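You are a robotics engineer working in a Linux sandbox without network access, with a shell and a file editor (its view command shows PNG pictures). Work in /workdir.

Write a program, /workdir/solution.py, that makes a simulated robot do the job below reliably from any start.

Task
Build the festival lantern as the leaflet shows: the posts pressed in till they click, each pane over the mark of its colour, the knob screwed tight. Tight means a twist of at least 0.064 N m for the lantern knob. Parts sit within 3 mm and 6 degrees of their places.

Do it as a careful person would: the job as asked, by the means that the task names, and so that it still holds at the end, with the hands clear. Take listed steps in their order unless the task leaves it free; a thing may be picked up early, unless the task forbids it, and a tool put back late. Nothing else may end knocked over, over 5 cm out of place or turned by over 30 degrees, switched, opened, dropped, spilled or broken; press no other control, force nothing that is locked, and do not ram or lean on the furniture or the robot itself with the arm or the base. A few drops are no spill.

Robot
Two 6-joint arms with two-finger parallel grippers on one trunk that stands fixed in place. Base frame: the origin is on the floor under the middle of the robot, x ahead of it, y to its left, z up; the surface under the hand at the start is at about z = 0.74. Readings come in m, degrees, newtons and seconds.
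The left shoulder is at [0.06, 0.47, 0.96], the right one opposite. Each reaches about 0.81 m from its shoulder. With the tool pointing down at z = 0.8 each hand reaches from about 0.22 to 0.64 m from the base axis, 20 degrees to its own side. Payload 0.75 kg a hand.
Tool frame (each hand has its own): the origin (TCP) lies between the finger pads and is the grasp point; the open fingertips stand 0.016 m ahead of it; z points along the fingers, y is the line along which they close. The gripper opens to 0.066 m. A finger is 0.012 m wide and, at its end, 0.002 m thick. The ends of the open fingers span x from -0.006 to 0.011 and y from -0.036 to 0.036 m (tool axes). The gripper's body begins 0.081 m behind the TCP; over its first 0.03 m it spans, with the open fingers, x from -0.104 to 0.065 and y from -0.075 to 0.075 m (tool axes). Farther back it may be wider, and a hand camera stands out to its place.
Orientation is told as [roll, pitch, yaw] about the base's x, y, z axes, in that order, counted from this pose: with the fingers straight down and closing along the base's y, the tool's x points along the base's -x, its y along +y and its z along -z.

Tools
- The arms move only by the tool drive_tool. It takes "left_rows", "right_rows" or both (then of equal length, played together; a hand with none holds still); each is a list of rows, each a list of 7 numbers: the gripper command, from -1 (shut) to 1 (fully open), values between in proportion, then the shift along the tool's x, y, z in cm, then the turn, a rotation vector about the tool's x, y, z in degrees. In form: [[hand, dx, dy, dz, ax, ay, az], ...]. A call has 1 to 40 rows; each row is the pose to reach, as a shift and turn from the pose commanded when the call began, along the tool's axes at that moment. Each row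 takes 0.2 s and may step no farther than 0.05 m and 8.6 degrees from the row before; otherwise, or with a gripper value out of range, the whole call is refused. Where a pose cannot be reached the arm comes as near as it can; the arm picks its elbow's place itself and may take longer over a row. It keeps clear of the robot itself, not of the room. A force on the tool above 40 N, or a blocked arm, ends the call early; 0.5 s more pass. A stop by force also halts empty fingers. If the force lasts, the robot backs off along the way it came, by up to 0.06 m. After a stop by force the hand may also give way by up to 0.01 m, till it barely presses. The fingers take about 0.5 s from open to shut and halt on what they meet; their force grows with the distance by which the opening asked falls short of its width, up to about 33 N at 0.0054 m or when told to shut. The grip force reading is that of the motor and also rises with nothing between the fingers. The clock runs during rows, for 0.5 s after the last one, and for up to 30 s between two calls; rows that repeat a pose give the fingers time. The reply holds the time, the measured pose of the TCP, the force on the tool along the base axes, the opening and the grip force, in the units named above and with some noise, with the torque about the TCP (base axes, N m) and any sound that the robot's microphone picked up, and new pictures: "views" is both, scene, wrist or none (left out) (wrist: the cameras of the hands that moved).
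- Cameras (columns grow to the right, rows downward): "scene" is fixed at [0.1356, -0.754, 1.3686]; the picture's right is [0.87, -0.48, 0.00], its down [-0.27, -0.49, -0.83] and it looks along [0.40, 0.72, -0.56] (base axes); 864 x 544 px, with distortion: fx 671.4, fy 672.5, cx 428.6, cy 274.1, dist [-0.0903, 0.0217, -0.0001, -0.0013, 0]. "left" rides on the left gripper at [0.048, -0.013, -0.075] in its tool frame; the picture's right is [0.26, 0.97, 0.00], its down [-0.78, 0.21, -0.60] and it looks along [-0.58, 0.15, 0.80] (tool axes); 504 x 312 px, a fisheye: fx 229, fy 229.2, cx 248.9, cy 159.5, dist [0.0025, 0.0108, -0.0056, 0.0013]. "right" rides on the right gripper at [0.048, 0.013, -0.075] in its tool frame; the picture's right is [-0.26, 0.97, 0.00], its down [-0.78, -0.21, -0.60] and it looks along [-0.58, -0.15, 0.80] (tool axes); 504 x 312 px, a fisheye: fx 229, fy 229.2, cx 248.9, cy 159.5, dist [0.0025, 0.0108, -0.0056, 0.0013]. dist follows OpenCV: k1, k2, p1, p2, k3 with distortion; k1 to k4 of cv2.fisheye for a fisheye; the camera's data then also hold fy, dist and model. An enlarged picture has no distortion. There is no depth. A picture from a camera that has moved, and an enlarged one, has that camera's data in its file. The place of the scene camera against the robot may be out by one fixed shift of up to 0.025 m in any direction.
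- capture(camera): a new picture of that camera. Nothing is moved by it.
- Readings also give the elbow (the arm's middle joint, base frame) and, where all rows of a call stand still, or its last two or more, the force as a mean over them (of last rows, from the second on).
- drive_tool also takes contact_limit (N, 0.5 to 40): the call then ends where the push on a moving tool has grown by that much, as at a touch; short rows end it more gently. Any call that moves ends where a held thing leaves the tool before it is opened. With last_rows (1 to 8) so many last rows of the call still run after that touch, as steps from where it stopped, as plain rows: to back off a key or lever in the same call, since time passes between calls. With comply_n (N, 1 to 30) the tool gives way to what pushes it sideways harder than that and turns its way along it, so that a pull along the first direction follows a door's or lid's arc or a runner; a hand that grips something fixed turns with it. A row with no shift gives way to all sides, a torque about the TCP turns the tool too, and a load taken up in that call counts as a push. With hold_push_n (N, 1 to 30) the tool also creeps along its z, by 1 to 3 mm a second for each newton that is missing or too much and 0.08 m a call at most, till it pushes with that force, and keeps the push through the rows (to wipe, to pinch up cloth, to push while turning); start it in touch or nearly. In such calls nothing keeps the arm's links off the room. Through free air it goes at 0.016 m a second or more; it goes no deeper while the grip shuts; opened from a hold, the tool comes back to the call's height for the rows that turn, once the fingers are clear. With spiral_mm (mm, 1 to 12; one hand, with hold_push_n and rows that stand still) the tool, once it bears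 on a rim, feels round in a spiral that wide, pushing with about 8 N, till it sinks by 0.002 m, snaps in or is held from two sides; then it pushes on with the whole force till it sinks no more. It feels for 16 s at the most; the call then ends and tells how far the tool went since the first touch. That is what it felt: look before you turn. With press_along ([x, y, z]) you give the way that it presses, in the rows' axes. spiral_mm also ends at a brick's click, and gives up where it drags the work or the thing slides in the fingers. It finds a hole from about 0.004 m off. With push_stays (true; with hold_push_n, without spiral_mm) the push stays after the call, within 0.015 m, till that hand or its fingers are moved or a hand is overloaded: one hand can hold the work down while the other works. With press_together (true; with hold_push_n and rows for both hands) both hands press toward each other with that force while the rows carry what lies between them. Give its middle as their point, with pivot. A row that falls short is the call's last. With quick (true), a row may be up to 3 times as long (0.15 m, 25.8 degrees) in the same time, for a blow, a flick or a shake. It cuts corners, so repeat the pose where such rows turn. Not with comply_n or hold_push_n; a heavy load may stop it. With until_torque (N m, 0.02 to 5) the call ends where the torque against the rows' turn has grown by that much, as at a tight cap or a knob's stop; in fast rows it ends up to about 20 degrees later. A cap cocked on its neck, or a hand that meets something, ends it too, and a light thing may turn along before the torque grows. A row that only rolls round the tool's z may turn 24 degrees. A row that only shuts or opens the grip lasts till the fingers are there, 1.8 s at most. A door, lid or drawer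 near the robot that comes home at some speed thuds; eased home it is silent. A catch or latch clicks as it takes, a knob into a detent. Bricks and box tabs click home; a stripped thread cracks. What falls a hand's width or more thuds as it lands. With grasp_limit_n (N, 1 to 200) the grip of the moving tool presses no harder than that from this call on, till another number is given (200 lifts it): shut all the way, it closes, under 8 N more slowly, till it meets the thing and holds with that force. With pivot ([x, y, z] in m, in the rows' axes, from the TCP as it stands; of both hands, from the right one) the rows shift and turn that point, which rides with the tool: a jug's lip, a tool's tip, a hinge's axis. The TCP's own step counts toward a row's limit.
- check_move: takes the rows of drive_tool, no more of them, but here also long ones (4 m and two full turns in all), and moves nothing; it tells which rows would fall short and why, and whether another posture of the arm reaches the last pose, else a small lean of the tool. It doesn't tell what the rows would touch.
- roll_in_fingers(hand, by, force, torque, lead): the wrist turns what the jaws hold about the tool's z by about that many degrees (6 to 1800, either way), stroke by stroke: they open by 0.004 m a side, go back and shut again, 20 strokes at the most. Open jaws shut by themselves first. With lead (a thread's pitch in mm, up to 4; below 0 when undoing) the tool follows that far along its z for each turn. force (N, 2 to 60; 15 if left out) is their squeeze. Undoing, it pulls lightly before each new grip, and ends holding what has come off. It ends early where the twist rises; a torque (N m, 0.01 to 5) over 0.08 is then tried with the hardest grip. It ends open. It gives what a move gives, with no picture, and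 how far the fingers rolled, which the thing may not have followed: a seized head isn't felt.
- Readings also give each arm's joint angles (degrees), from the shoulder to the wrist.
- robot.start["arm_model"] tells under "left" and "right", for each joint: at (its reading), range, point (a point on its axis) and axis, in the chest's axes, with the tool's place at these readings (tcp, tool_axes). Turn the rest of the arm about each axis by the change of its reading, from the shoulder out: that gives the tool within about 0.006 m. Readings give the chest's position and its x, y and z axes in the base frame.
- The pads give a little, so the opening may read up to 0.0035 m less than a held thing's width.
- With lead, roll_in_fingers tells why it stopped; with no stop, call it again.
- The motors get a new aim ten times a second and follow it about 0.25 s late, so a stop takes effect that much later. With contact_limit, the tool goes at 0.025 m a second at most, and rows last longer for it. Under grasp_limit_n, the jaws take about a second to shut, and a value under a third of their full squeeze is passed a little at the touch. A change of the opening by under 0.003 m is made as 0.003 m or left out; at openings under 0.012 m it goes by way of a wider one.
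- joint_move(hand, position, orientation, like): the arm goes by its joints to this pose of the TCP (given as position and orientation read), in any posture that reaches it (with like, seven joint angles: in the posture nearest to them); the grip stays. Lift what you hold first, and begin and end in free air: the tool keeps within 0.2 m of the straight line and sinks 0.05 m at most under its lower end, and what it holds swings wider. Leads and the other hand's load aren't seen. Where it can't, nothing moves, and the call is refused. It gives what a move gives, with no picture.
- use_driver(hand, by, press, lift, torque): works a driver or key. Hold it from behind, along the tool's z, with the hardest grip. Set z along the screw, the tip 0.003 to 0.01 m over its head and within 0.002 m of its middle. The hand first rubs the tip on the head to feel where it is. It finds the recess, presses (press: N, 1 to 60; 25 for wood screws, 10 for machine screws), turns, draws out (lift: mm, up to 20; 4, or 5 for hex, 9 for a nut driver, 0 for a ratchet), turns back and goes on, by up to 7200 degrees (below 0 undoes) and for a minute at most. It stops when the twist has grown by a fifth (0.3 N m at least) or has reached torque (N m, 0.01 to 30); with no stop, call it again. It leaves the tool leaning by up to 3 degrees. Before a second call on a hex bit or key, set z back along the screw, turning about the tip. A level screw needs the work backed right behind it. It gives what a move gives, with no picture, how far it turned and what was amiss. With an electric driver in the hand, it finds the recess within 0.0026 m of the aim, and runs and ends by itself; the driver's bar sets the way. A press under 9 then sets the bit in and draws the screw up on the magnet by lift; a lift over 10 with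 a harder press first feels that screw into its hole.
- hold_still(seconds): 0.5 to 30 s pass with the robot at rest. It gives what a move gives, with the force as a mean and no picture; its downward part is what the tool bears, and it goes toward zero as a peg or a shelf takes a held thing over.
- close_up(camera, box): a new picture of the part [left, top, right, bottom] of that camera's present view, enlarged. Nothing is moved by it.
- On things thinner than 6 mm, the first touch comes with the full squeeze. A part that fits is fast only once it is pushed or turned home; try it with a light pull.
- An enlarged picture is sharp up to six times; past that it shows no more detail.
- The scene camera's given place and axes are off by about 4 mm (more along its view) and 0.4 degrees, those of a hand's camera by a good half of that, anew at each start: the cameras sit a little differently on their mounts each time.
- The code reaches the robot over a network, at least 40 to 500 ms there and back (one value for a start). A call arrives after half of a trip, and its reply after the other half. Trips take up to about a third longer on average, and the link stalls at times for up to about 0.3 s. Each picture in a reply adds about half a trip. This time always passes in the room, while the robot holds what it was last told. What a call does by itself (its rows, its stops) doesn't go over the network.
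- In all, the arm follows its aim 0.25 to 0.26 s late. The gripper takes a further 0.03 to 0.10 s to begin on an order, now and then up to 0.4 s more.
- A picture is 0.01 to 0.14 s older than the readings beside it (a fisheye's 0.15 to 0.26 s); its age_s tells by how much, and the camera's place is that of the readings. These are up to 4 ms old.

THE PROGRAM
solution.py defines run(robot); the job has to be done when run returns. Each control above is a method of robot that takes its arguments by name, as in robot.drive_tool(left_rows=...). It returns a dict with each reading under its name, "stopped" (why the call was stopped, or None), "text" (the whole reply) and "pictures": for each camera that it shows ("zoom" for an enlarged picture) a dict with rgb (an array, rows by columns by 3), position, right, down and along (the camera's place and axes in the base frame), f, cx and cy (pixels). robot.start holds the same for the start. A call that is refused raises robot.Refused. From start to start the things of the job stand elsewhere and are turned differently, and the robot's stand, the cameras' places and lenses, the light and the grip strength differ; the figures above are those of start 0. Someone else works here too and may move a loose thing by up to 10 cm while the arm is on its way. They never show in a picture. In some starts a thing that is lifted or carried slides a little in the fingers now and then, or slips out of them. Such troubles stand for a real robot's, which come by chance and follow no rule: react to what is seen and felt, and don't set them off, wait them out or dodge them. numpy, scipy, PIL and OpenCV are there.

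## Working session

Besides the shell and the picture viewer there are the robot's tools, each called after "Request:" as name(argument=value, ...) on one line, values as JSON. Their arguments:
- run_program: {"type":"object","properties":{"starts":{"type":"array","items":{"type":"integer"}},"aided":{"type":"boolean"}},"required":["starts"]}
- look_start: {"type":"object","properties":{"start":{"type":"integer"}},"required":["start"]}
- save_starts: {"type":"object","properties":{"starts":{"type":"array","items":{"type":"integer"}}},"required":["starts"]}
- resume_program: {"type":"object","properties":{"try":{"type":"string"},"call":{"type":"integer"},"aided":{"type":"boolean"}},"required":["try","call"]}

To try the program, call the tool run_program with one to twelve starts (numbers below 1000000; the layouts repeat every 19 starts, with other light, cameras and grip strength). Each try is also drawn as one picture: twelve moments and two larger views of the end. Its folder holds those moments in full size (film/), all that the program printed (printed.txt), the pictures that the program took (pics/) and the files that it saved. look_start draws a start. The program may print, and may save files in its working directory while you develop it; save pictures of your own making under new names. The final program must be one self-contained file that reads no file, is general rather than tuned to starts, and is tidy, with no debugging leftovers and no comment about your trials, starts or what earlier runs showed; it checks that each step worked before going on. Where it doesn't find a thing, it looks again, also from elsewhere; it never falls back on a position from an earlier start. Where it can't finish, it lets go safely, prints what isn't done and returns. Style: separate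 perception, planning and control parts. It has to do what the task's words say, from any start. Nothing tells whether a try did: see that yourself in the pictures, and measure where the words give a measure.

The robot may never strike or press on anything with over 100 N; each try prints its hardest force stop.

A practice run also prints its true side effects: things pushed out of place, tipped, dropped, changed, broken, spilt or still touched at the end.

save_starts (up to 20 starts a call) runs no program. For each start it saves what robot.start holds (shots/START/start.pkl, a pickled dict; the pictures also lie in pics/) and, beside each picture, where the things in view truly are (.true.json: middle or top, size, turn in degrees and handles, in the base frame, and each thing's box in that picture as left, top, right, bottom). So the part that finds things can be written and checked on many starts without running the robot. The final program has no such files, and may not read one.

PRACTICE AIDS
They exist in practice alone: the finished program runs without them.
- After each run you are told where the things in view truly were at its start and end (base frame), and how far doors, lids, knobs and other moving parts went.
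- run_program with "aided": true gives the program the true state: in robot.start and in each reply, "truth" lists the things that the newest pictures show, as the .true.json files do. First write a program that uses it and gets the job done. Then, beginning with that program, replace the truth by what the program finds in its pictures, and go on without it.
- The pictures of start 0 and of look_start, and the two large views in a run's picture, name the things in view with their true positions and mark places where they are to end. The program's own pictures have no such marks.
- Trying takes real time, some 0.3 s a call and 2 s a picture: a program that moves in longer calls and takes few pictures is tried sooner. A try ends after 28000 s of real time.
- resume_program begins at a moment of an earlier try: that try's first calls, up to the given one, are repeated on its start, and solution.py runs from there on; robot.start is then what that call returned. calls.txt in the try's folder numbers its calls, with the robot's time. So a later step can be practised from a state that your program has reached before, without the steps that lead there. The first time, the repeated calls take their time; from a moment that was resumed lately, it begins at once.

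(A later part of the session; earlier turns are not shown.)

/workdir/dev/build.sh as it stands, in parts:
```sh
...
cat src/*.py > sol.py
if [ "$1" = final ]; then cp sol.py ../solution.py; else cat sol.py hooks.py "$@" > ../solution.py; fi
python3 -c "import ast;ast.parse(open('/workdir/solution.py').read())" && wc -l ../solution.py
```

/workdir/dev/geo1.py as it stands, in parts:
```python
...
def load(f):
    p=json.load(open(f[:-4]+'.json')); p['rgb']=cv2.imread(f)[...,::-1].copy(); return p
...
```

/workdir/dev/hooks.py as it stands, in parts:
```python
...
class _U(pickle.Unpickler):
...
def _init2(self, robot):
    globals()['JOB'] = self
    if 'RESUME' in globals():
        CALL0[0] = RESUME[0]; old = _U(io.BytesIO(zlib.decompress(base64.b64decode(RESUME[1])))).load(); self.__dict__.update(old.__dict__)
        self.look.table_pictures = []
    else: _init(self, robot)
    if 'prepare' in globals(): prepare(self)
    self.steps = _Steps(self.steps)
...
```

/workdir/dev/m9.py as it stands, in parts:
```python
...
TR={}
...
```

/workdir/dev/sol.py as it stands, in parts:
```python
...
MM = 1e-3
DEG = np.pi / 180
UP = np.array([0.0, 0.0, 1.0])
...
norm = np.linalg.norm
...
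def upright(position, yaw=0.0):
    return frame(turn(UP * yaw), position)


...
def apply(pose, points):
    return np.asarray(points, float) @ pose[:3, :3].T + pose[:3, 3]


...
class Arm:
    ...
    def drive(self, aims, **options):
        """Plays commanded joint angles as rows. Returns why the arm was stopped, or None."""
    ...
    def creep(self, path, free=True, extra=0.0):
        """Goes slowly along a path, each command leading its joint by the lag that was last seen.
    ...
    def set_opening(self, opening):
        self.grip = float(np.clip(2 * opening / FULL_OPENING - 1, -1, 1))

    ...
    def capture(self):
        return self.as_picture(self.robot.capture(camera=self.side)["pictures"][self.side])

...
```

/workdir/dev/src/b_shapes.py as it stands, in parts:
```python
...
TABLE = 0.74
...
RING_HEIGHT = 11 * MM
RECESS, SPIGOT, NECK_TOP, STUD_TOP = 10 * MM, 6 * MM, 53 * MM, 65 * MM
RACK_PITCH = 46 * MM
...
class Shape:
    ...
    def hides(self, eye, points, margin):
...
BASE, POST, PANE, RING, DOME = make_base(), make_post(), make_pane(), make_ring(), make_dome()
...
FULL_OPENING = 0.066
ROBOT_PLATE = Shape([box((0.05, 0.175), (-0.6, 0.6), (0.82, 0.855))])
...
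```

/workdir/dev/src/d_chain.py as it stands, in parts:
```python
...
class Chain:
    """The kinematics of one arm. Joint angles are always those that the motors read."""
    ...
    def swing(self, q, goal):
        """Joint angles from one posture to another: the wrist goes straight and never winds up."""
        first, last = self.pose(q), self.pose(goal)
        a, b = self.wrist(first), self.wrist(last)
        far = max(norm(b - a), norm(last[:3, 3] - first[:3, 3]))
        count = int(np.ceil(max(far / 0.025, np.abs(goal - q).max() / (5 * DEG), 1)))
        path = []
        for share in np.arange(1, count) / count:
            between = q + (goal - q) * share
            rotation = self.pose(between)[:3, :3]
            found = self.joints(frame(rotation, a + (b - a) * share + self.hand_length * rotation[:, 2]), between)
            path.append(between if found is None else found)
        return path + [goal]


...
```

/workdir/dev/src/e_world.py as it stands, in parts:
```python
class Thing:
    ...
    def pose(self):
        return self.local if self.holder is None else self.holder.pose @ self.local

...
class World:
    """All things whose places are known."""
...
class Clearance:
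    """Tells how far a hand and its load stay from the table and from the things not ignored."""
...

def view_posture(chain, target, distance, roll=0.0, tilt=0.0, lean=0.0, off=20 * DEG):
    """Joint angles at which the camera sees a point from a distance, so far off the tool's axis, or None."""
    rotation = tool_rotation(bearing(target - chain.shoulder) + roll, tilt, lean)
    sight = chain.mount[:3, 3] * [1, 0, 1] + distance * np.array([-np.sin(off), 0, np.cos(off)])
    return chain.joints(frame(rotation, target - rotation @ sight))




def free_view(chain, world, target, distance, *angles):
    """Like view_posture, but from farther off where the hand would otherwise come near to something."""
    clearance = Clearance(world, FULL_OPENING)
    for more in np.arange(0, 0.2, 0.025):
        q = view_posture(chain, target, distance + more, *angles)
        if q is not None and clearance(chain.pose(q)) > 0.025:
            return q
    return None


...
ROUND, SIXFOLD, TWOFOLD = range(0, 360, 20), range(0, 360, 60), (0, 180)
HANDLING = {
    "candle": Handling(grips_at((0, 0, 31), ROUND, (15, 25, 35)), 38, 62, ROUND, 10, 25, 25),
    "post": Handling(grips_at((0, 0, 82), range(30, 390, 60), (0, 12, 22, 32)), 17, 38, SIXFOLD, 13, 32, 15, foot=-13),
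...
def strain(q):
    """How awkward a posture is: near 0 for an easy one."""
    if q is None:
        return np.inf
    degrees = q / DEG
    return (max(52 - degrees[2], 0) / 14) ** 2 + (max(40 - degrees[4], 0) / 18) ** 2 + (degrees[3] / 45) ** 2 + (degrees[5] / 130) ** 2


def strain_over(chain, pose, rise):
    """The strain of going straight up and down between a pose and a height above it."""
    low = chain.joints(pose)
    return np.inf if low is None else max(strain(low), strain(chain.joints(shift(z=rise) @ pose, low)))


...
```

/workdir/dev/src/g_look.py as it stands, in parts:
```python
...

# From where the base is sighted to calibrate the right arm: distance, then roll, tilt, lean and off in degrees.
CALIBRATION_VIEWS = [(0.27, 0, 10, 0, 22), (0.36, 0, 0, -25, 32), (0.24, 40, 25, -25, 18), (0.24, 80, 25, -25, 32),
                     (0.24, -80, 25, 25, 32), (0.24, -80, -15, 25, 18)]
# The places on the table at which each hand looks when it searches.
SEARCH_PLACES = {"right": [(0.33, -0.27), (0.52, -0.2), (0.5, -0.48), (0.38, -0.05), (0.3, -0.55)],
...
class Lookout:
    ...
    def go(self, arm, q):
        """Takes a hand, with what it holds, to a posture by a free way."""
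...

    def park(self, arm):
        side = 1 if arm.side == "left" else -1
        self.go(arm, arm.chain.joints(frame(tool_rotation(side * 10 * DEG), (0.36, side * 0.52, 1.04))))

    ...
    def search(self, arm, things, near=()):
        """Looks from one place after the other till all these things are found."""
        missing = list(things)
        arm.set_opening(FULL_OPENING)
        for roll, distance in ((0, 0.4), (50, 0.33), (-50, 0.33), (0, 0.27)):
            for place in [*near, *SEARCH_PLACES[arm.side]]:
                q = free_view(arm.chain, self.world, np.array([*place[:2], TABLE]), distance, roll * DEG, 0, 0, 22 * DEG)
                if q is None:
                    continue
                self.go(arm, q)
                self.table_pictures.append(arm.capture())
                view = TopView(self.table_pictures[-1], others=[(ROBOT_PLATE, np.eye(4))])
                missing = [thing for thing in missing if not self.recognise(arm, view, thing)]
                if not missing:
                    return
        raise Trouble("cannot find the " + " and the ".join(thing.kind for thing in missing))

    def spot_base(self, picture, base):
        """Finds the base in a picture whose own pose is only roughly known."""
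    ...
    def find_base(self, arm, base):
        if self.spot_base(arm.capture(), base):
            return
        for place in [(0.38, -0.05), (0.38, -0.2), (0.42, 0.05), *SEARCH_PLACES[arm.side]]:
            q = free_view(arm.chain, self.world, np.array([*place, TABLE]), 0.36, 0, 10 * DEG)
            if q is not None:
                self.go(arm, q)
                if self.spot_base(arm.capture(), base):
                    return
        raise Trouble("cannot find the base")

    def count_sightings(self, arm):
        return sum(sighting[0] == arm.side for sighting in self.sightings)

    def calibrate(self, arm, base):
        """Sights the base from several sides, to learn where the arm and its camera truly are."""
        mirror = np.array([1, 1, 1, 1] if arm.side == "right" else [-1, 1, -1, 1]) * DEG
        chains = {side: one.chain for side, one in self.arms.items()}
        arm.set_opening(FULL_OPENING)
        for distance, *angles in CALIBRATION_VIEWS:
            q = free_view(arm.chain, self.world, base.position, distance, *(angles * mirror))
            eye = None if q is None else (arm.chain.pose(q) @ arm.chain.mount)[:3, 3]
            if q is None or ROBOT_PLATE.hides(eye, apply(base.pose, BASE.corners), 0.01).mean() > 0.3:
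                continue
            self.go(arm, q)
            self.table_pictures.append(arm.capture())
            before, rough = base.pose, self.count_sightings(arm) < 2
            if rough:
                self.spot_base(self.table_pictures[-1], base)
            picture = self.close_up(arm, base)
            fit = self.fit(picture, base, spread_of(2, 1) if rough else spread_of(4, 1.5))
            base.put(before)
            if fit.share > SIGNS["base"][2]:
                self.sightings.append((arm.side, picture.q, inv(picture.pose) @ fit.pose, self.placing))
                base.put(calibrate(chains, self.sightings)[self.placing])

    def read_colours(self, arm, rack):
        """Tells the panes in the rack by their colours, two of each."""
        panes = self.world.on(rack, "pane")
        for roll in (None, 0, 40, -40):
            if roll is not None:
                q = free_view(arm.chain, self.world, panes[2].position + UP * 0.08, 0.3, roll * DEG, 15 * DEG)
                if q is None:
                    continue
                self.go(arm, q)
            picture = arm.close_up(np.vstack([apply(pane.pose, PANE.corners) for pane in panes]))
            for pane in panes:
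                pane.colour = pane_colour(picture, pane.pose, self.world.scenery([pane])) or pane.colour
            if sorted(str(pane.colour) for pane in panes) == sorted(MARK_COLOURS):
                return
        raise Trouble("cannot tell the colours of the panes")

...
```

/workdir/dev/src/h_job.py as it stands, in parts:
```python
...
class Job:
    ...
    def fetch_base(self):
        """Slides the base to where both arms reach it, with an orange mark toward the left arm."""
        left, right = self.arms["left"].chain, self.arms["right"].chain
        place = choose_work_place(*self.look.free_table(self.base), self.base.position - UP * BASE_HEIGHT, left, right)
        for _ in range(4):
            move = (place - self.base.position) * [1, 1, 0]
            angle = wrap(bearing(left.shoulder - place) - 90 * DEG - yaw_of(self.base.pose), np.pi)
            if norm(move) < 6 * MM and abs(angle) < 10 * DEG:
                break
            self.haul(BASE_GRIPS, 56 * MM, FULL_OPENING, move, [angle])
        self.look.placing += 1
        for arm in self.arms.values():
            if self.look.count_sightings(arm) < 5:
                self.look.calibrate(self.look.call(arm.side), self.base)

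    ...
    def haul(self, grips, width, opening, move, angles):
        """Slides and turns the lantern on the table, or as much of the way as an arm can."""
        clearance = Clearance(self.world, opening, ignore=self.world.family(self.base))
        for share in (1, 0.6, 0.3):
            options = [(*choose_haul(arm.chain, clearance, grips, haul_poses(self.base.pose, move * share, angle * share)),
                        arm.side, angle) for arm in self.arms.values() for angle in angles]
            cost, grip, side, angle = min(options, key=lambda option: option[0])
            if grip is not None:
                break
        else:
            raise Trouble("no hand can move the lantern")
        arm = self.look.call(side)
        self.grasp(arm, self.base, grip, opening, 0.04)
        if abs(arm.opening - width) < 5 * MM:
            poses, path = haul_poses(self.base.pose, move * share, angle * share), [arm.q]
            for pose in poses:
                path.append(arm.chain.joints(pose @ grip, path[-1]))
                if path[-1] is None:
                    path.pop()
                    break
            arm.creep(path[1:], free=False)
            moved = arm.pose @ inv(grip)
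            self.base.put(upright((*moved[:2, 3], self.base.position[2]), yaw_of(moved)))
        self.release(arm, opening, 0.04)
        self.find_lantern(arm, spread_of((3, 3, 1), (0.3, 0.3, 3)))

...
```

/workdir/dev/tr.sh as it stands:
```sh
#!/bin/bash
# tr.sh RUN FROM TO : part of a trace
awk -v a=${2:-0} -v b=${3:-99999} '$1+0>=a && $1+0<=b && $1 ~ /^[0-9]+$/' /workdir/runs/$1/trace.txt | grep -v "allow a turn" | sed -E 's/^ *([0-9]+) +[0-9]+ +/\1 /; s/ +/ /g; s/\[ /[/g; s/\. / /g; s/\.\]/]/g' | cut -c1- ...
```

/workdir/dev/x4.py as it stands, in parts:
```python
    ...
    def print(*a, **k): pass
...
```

```bash
cd /workdir/dev && python3 - <<'E'
def sub(f,a,b,n=1):
    s=open(f).read(); assert a in s,(f,a); open(f,'w').write(s.replace(a,b))
sub('src/b_shapes.py','RECESS, SPIGOT, NECK_TOP, STUD_TOP = 10 * MM,','RECESS, SPIGOT, NECK_TOP, STUD_TOP = 6 * MM,')
sub('src/e_world.py','38, 62, ROUND, 10, 25, 25','38, 62, ROUND, 6, 25, 25')
sub('src/d_chain.py','far / 0.025, np.abs(goal - q).max() / (5 * DEG)','far / 0.035, np.abs(goal - q).max() / (6.5 * DEG)')
sub('src/e_world.py','''def free_view(chain, world, target, distance, *angles):
    """Like view_posture, but from farther off where the hand would otherwise come near to something."""
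    clearance = Clearance(world, FULL_OPENING)
''','''def free_view(chain, clearance, target, distance, *angles):
    """Like view_posture, but from farther off where the hand would otherwise come near to something."""
''')
sub('src/e_world.py','''def strain_over(''','''def calibration_postures(chain, clearance, base, count):
    """Postures that show the base and differ as much as they can; the plainest one comes first."""
    pool = []
    for angles in itertools.product((0, 40, -40, 80, -80), (10, -12, 28), (0, 25, -25)):
        q = free_view(chain, clearance, base[:3, 3], 0.25, *np.array(angles) * DEG, 22 * DEG)
        eye = None if q is None else (chain.pose(q) @ chain.mount)[:3, 3]
        if strain(q) < 2.5 and ROBOT_PLATE.hides(eye, apply(base, BASE.corners), 0.01).mean() < 0.2:
            pool.append(q)
    chosen = pool[:1]
    while len(chosen) < min(count, len(pool)):
        chosen.append(max(pool, key=lambda q: min(norm((q - other) * [1, 1, 1, 1.5, 1, 0.7]) for other in chosen)))
    return chosen[:1] + sorted(chosen[1:], key=lambda q: q[5])


def strain_over(''')
s=open('src/g_look.py').read()
i=s.index('# From where the base'); j=s.index('# The places on the table')
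s=s[:i]+s[j:]
s=s.replace('''        mirror = np.array([1, 1, 1, 1] if arm.side == "right" else [-1, 1, -1, 1]) * DEG
''','')
i=s.index('        for distance, *angles in CAL'); j=s.index('            self.go(arm, q)\n            self.table_pictures.append(arm.capture())\n            before')
s=s[:i]+'''        for q in calibration_postures(arm.chain, Clearance(self.world, FULL_OPENING), base.pose, 5):
'''+s[j:]
s=s.replace('''    def park(self, arm):''','''    def view(self, arm, target, distance, roll=0, tilt=0):
        """Takes an empty hand to where it sees a point. Tells whether it can."""
        q = free_view(arm.chain, Clearance(self.world, FULL_OPENING), target, distance, roll * DEG, tilt * DEG)
        if q is not None:
            arm.set_opening(FULL_OPENING)
            self.go(arm, q)
        return q is not None

    def park(self, arm):''')
s=s.replace('''        arm.set_opening(FULL_OPENING)
        for roll, distance in''','''        for roll, distance in''')
s=s.replace('''                q = free_view(arm.chain, self.world, np.array([*place[:2], TABLE]), distance, roll * DEG, 0, 0, 22 * DEG)
                if q is None:
                    continue
                self.go(arm, q)
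''','''                if not self.view(arm, np.array([*place[:2], TABLE]), distance, roll):
                    continue
''')
s=s.replace('''            q = free_view(arm.chain, self.world, np.array([*place, TABLE]), 0.36, 0, 10 * DEG)
            if q is not None:
                self.go(arm, q)
                if self.spot_base(arm.capture(), base):
                    return
''','''            if self.view(arm, np.array([*place, TABLE]), 0.36, 0, 10) and self.spot_base(arm.capture(), base):
                return
''')
s=s.replace('''            if roll is not None:
                q = free_view(arm.chain, self.world, panes[2].position + UP * 0.08, 0.3, roll * DEG, 15 * DEG)
                if q is None:
                    continue
                self.go(arm, q)
''','''            if roll is not None and not self.view(arm, panes[2].position + UP * 0.08, 0.3, roll, 15):
                continue
''')
open('src/g_look.py','w').write(s)
sub('src/e_world.py','off=20 * DEG','off=22 * DEG')
sub('src/e_world.py','*np.array(angles) * DEG, 22 * DEG)','*np.array(angles) * DEG)')
sub('src/h_job.py','count_sightings(arm) < 5','count_sightings(arm) < 4')
sub('src/h_job.py','''            arm.creep(path[1:], free=False)
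''','''            if not arm.creep(path[1:], free=False):
                arm.drive([arm.aim + (path[-1] - arm.q) * part for part in (0.3, 0.6, 0.9, 0.9)])
''')
sub('src/h_job.py','norm(move) < 6 * MM and abs(angle) < 10 * DEG','norm(move) < 7 * MM and abs(angle) < 10 * DEG')
sub('hooks.py','''    if 'RESUME' in globals():
        CALL0[0] = RESUME[0]; old = _U(io.BytesIO(zlib.decompress(base64.b64decode(RESUME[1])))).load()''','''    if 'RESUME' in globals() and robot.start['t'] > 1:
        one = min(RESUME, key=lambda r: abs(r[2] - robot.start['t']))
        CALL0[0] = one[0]; old = _U(io.BytesIO(zlib.decompress(base64.b64decode(one[1])))).load()''')
E
cat > resume.sh <<'E'
#!/bin/bash
# resume.sh RUN:CALL,RUN:CALL [extra files] : dev build that resumes from checkpoints
cd /workdir/dev; python3 - "$1" <<'P'
import pickle,sys,zlib,base64
out=[]
for a in sys.argv[1].split(','):
    run,c=a.split(':'); c=int(c); d=pickle.load(open('/workdir/runs/%s/log.pkl'%run,'rb'))
    t=[float(l.split()[1]) for l in open('/workdir/runs/%s/trace.txt'%run) if 'CKPT' in l and int(l.split()[0])==c][0]
    out.append((c,base64.b64encode(zlib.compress(d['ckpt'][c])),t))
open('/workdir/tmp/resume.py','w').write('\nRESUME = %r\n'%out)
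P
shift; ./build.sh /workdir/tmp/resume.py "$@"
E
./resume.sh 012_start1:99; cat > t_cal.py <<'E'
from lib import *
from m9 import TR
for s in range(19):
    st=pickle.load(open(f'/workdir/shots/{s}/start.pkl','rb')); o=[]
    for side in ('right','left'):
        c=Chain(st,side); Q=calibration_postures(c,Clearance(World(),.066),upright(TR[s]['base']+[0,0,.011]),5)
        o.append('%d ptp %s'%(len(Q),(np.ptp(Q,axis=0)/DEG).round() if Q else ''))
    print(s,*o)
E
python3 t_cal.py
```

```text
1928 ../solution.py
0 5 ptp [ 66.  44.  70.  77.  52. 244.] 5 ptp [ 77.  42.  57.  82.  42. 261.]
1 5 ptp [ 71.  42.  60.  82.  45. 188.] 5 ptp [ 90.  55.  90.  83.  55. 250.]
2 5 ptp [ 86.  39.  65.  83.  50. 273.] 5 ptp [ 76.  42.  58.  81.  42. 260.]
3 5 ptp [ 79.  43.  71.  83.  28. 225.] 5 ptp [ 80.  46.  80.  83.  36. 213.]
4 5 ptp [ 54.  42.  56.  57.  41. 234.] 5 ptp [ 73.  47.  71.  62.  64. 253.]
5 5 ptp [101.  47.  70.  64.  59. 277.] 5 ptp [ 55.  28.  52.  74.  30. 188.]
6 5 ptp [106.  34.  55.  82.  47. 292.] 5 ptp [ 60.  44.  82.  73.  65. 231.]
7 5 ptp [ 74.  33.  53.  60.  47. 245.] 5 ptp [ 43.  42.  59.  62.  44. 195.]
8 5 ptp [ 66.  45.  71.  77.  53. 243.] 5 ptp [ 91.  43.  75.  83.  55. 279.]
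9 5 ptp [ 73.  34.  55.  61.  47. 244.] 5 ptp [ 44.  42.  56.  63.  41. 196.]
10 5 ptp [ 62.  80. 112.  60.  85. 245.] 5 ptp [ 61.  48.  79.  64.  71. 244.]
11 5 ptp [ 90.  39.  68.  83.  52. 277.] 5 ptp [ 72.  42.  61.  80.  46. 254.]
12 5 ptp [ 86.  39.  66.  83.  50. 272.] 5 ptp [ 61.  46.  81.  74.  62. 233.]
13 5 ptp [ 81.  45.  79.  83.  36. 213.] 5 ptp [ 78.  43.  72.  83.  29. 225.]
14 5 ptp [ 76.  42.  58.  81.  42. 259.] 5 ptp [ 75.  42.  58.  81.  43. 259.]
15 5 ptp [ 68.  44.  67.  78.  51. 246.] 5 ptp [ 79.  33.  60.  82.  31. 265.]
16 5 ptp [ 77.  33.  51.  60.  45. 248.] 5 ptp [ 43.  42.  59.  62.  44. 195.]
17 5 ptp [ 84.  46.  68.  67.  62. 259.] 5 ptp [ 66.  43.  66.  80.  50. 181.]
18 5 ptp [ 92.  44.  60.  65.  56. 269.] 5 ptp [ 60.  44.  82.  73.  65. 231.]
```

Request:
resume_program(try="012_start1", call=99, aided=true)

```text
start 1: the program ran to its end; ended at 923 s after 429 calls; force stops 0; side effects: lantern knob is still touched; picture: runs/013_start1/film.png
truly, at the start (base frame, m): lantern base middle [0.367, 0.059, 0.751], turned 34.0 degrees; electric candle middle [0.48, -0.152, 0.773], turned 18.0 degrees; pink lantern pane middle [0.398, 0.374, 0.796], turned -84.0 degrees; orange lantern pane middle [0.261, 0.36, 0.796], turned -84.0 degrees; teal lantern pane middle [0.444, 0.378, 0.796], turned -84.0 degrees; pink lantern pane middle [0.49, 0.383, 0.796], turned -84.0 degrees; orange lantern pane middle [0.352, 0.369, 0.796], turned -84.0 degrees; teal lantern pane middle [0.307, 0.364, 0.796], turned -84.0 degrees; lantern crown ring middle [0.312, -0.24, 0.757], turned -90.0 degrees; lantern dome middle [0.457, -0.282, 0.777], turned 27.0 degrees; lantern post middle [0.273, 0.241, 0.81], turned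 -84.0 degrees; lantern post middle [0.318, 0.245, 0.81], turned -84.0 degrees; lantern post middle [0.364, 0.25, 0.81], turned -84.0 degrees; lantern post middle [0.41, 0.254, 0.81], turned -84.0 degrees; lantern post middle [0.456, 0.259, 0.81], turned -84.0 degrees; lantern post middle [0.501, 0.263, 0.81], turned -84.0 degrees
truly, at the end (base frame, m): lantern base middle [0.324, -0.015, 0.751], turned -150.0 degrees; electric candle middle [0.324, -0.015, 0.783], turned -132.0 degrees; pink lantern pane middle [0.297, -0.062, 0.814], turned 150.0 degrees; orange lantern pane middle [0.351, -0.061, 0.814], turned -150.0 degrees; teal lantern pane middle [0.27, -0.014, 0.814], turned -90.0 degrees; pink lantern pane middle [0.351, 0.032, 0.814], turned -30.0 degrees; orange lantern pane middle [0.298, 0.032, 0.814], turned -150.0 degrees; teal lantern pane middle [0.378, -0.014, 0.814], turned 90.0 degrees; lantern crown ring middle [0.324, -0.016, 0.873], turned -30.0 degrees; lantern dome middle [0.376, -0.529, 1.004], turned -31.0 degrees; lantern post middle [0.27, 0.017, 0.813], turned 30.0 degrees; lantern post middle [0.324, 0.047, 0.813], turned 31.0 degrees; lantern post middle [0.27, -0.045, 0.813], turned 30.0 degrees; lantern post middle [0.378, 0.016, 0.813], turned 29.0 degrees; lantern post middle [0.323, -0.077, 0.813], turned 30.0 degrees; lantern post middle [0.377, -0.046, 0.813], turned 89.0 degrees
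left to do 0 []
real 1826 s pics 81 cpu 45
```

```bash
cd /workdir; dev/tr.sh 013_start1 99 165 | grep -v "> \(mount\|take\|grasp\|enter\|lower\)" | cut -c1-150; grep CKPT runs/013_start1/trace.txt | awk '{printf "%s(%s) ", $1,$2}'
```

```text
99 > set_candle
100 go [477 -146.2 838.5] [38 35 85 -1 48 -4]
101 fit#0 candle pic 101 share 0.88 n 79 [1.9 -0.3 0.8 -0.1 0 0 ] at [480.4 -147.2 744.4]
102 creep 3 miss [-0.9 0.5 -0.1 0 -0.1 -0.2] F [-3.4 -2.1 1.1] op 62.0
103 creep 4 miss [0.3 -1.3 -2 -0.1 0.2 0.1] F [0.7 0.3 2 ] op 62.0
104 settle miss 0.07 calls 1 wl -0.16 q [37 39 85 -1 42 -4]
105 sink [0.1 0.3 0.6] F [-2.2 -0.4 1.3]
106 move_fingers op 36.3 f 32
107 creep 6 miss [0.8 -0.5 0.6 -0.1 -0.1 -0.2] F [-0.4 -0.6 -3.1] op 36.3
107 > line_up right candle
108 fit#1 candle pic 108 share 0.82 n 62 [-0.2 -0.4 -0 -0.1 -0.1 0.1] at [480.5 -148.1 770.1]
109 go [319.1 -10.6 835.8] [60 34 86 0 47 -9]
110 fit#2 base pic 110 share 0.98 n 190 [0.4 0.1 0.1 -0 -0 -0 ] at [317.7 -13.2 760.7]
111 fit#3 candle pic 111 share 0.88 n 66 [0 0 -0 0.1 -0 -0 ] at [319.1 -10.3 793.1]
112 creep 3 miss [0.4 -1.8 -2.5 -0.4 -0.3 0.4] F [0.3 -0.2 1.6] op 36.3
113 creep 5 miss [-0.2 -0.8 -0.2 -0.2 0.1 -0 ] F [0.4 0 1.2] op 36.3
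117 settle miss 0.07 calls 4 wl -0.27 q [60 36 87 1 44 -10]
118 sink [-0.7 0.1 1 ] F [-0.2 -1.1 1.3]
119 creep 3 miss [0 0.1 1 0 -0.1 0.2] F [-1.2 -3.2 3.2] op 36.3
121 press False calls 2
121 height -0.0
121 < lower True
123 move_fingers op 62.4 f 0
124 creep 8 miss [0 0.3 2.3 0 0.1 -0 ] F [0.4 0.5 -2.7] op 62.4
124 > check_seated right candle
125 fit#4 base pic 125 share 0.93 n 311 [-0.1 -0 0.2 0 -0 -0 ] at [317.5 -13.2 760.9]
125 fit#5 candle pic 125 share 0.88 n 56 [-0.1 -0 -0.2 0.1 0 -0 ] at [317.4 -13.3 754.6]
125 CKPT the candle
125 > set_post
125 > park right
126 go [358.7 -519.3 1043.1] [-9 -10 104 -2 87 -0]
127 go [266.1 242.2 908.2] [56 -4 127 -16 51 69]
128 fit#6 post pic 128 share 0.76 n 108 [-0.8 -0.4 0.1 -0.3 -0.1 0.1] at [266.5 242.3 757.6]
129 creep 3 miss [-0.1 -0.8 0.2 -0.3 0 0 ] F [0.1 -0.5 1.9] op 37.8
130 creep 5 miss [0.3 0.3 1.4 -0.1 -0.2 0.3] F [0.5 -0.1 2.1] op 37.8
132 settle miss 0.95 calls 2 wl -0.22 q [56 2 131 -18 40 74]
133 sink [-0.7 -0.6 -1.1] F [-1.2 1.7 1.1]
134 move_fingers op 16.4 f 32
135 creep 7 miss [-0.1 -2.5 5.7 -0.8 -0.2 -0.1] F [0.5 -1.3 -2.1] op 16.4
135 > line_up left post
136 fit#7 post pic 136 share 0.78 n 122 [1.1 0.4 2.3 0.7 -0.7 0.2] at [267.8 238.4 797.4]
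137 go [370.6 -48 884.4] [60 51 45 -1 72 -4]
138 fit#8 base pic 138 share 0.94 n 218 [0.2 -1.5 0.5 -0.1 0 0.1] at [317.7 -14.7 761.4]
139 fit#9 post pic 139 share 0.78 n 122 [-0.1 -0 -0.2 0.2 0.2 -0.1] at [370.7 -48.7 794.7]
140 creep 2 miss [-1.3 0.4 -4.1 0.3 0.2 -0.1] F [0.4 -0.4 1.6] op 16.4
141 creep 1 miss [0.2 1.1 -0.5 0.2 0.1 0.2] F [0.1 -0.3 1.2] op 16.4
144 settle miss 0.46 calls 3 wl -0.37 q [60 51 46 -1 69 -4]
145 sink [-0.6 0.2 -0.9] F [0.2 -1 1.2]
146 creep 6 miss [1 -2.6 3.5 -0.9 -0.6 0 ] F [-0.3 0.1 4.6] op 16.4
146 height 2.5
147 ! drive_tool {'heard': 'snap'}
148 press True calls 2
148 < lower True
150 move_fingers op 37.4 f 0
151 creep 9 miss [-0.4 1.6 -7.4 0.4 0 -0.1] F [-2.6 4.2 -0.6] op 37.4
151 > check_seated left post
152 fit#10 base pic 152 share 0.83 n 294 [0.2 -0 0 -0.1 -0.1 -0.2] at [317.9 -14.8 761.4]
152 fit#11 post pic 152 share 0.76 n 110 [-0.6 0.8 2 0 -0.1 -0.1] at [368.9 -48.4 763.7]
152 CKPT a post
152 > set_post
153 go [315.4 245.2 913.6] [49 0 121 -15 50 61]
154 fit#12 post pic 154 share 0.78 n 100 [-0 -0.8 -0.9 0.2 -1.2 0.5] at [312.9 247.1 756.5]
155 creep 4 miss [0 -0.4 0.3 -0.3 -0 0.1] F [0 -0.5 1.6] op 37.4
156 creep 5 miss [-0.3 -1.5 0.9 0 0.1 -0.2] F [-0.2 0.1 0.5] op 37.4
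157 settle miss 0.85 calls 1 wl -0.29 q [50 6 126 -19 40 67]
158 sink [0.6 0.3 0.5] F [-1.1 0.7 0.3]
159 move_fingers op 16.4 f 33
160 creep 7 miss [0.8 -3.2 6.2 -1 -0.4 -0.2] F [1.3 -0.2 -2.7] op 16.4
160 > line_up left post
161 fit#13 post pic 161 share 0.79 n 125 [-0.5 0.3 2.7 0.8 0.3 -0.5] at [314 243.1 797 ]
162 go [315.9 -78.2 889.8] [67 50 47 -3 70 3]
163 fit#14 base pic 163 share 0.78 n 312 [-0.1 -0.1 -0.5 0.1 -0 0 ] at [317.8 -14.9 761 ]
164 fit#15 post pic 164 share 0.69 n 110 [0.1 0.1 -0.2 0.2 -0 -0 ] at [315.5 -78.2 797.5]
165 creep 3 miss [-0.8 -0.1 -4.5 0.2 0.1 0.1] F [0 -1.8 0.3] op 16.4
125(239) 152(282) 176(321) 201(360) 227(401) 251(440) 277(482) 301(526) 325(570) 353(616) 369(655) 395(703) 423(750) 448(794) 474(837) 504(882) 526(918) 
```

View /workdir/runs/013_start1/film.png

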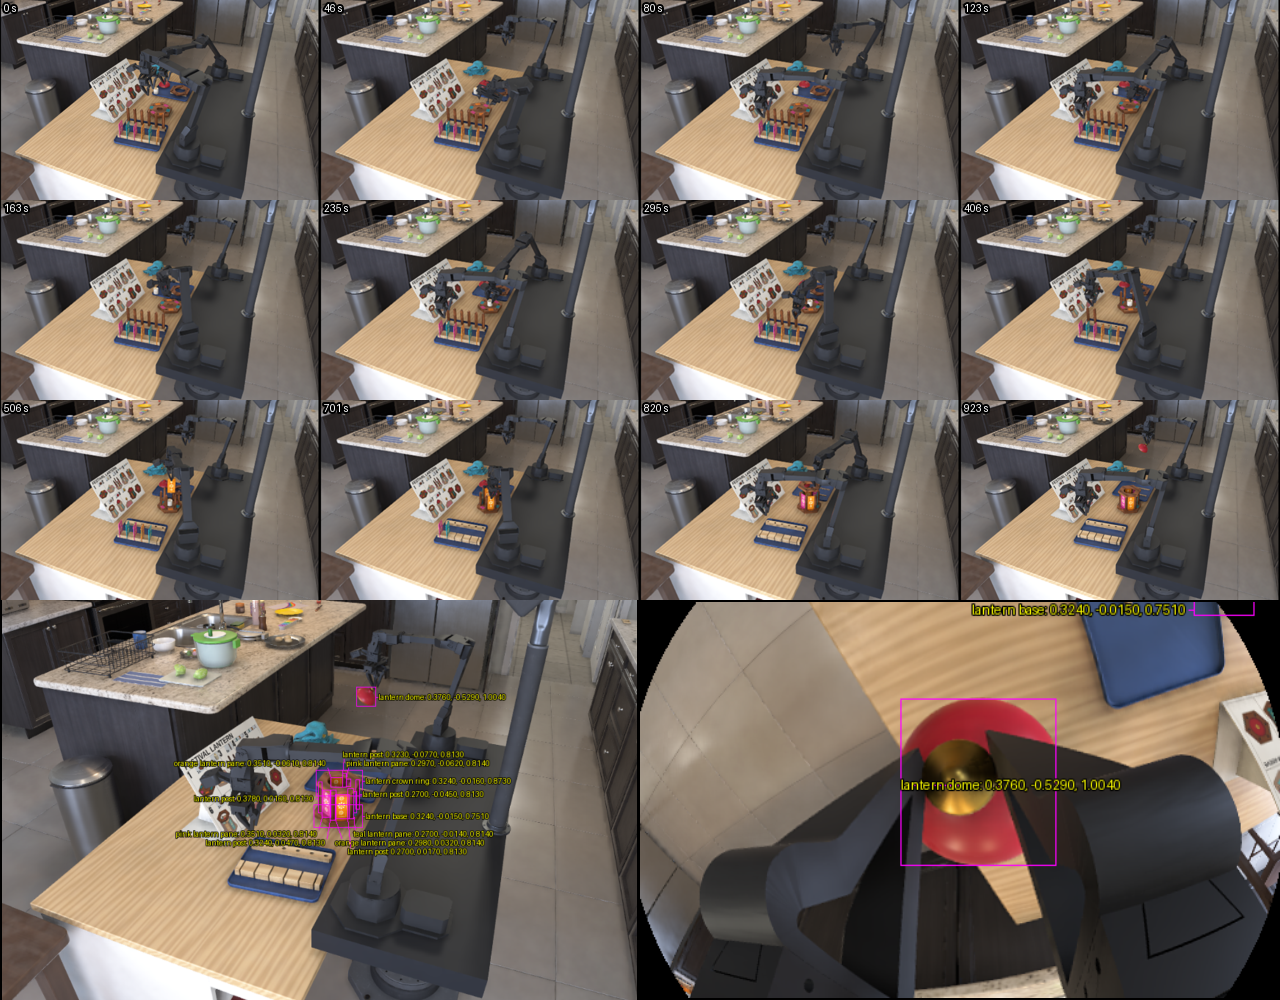

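```bash
cd /workdir && wc -l dev/src/*.py && cat dev/build.sh dev/resume.sh dev/tr.sh
```

```text
  170 dev/src/a_geometry.py
  253 dev/src/b_shapes.py
  292 dev/src/c_vision.py
  184 dev/src/d_chain.py
  271 dev/src/e_world.py
  214 dev/src/f_arm.py
  163 dev/src/g_look.py
  263 dev/src/h_job.py
 1810 total
#!/bin/bash
# build.sh [extra files] -> dev build ; build.sh final -> clean build.  Always writes dev/sol.py (importable, no hooks)
cd /workdir/dev
cat src/*.py > sol.py
if [ "$1" = final ]; then cp sol.py ../solution.py; else cat sol.py hooks.py "$@" > ../solution.py; fi
python3 -c "import ast;ast.parse(open('/workdir/solution.py').read())" && wc -l ../solution.py
#!/bin/bash
# resume.sh RUN:CALL,RUN:CALL [extra files] : dev build that resumes from checkpoints
cd /workdir/dev; python3 - "$1" <<'P'
import pickle,sys,zlib,base64
out=[]
for a in sys.argv[1].split(','):
    run,c=a.split(':'); c=int(c); d=pickle.load(open('/workdir/runs/%s/log.pkl'%run,'rb'))
    t=[float(l.split()[1]) for l in open('/workdir/runs/%s/trace.txt'%run) if 'CKPT' in l and int(l.split()[0])==c][0]
    out.append((c,base64.b64encode(zlib.compress(d['ckpt'][c])),t))
open('/workdir/tmp/resume.py','w').write('\nRESUME = %r\n'%out)
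P
shift; ./build.sh /workdir/tmp/resume.py "$@"
#!/bin/bash
# tr.sh RUN FROM TO : part of a trace
awk -v a=${2:-0} -v b=${3:-99999} '$1+0>=a && $1+0<=b && $1 ~ /^[0-9]+$/' /workdir/runs/$1/trace.txt | grep -v "allow a turn" | sed -E 's/^ *([0-9]+) +[0-9]+ +/\1 /; s/ +/ /g; s/\[ /[/g; s/\. / /g; s/\.\]/]/g' | cut -c1-${W:-200}
```

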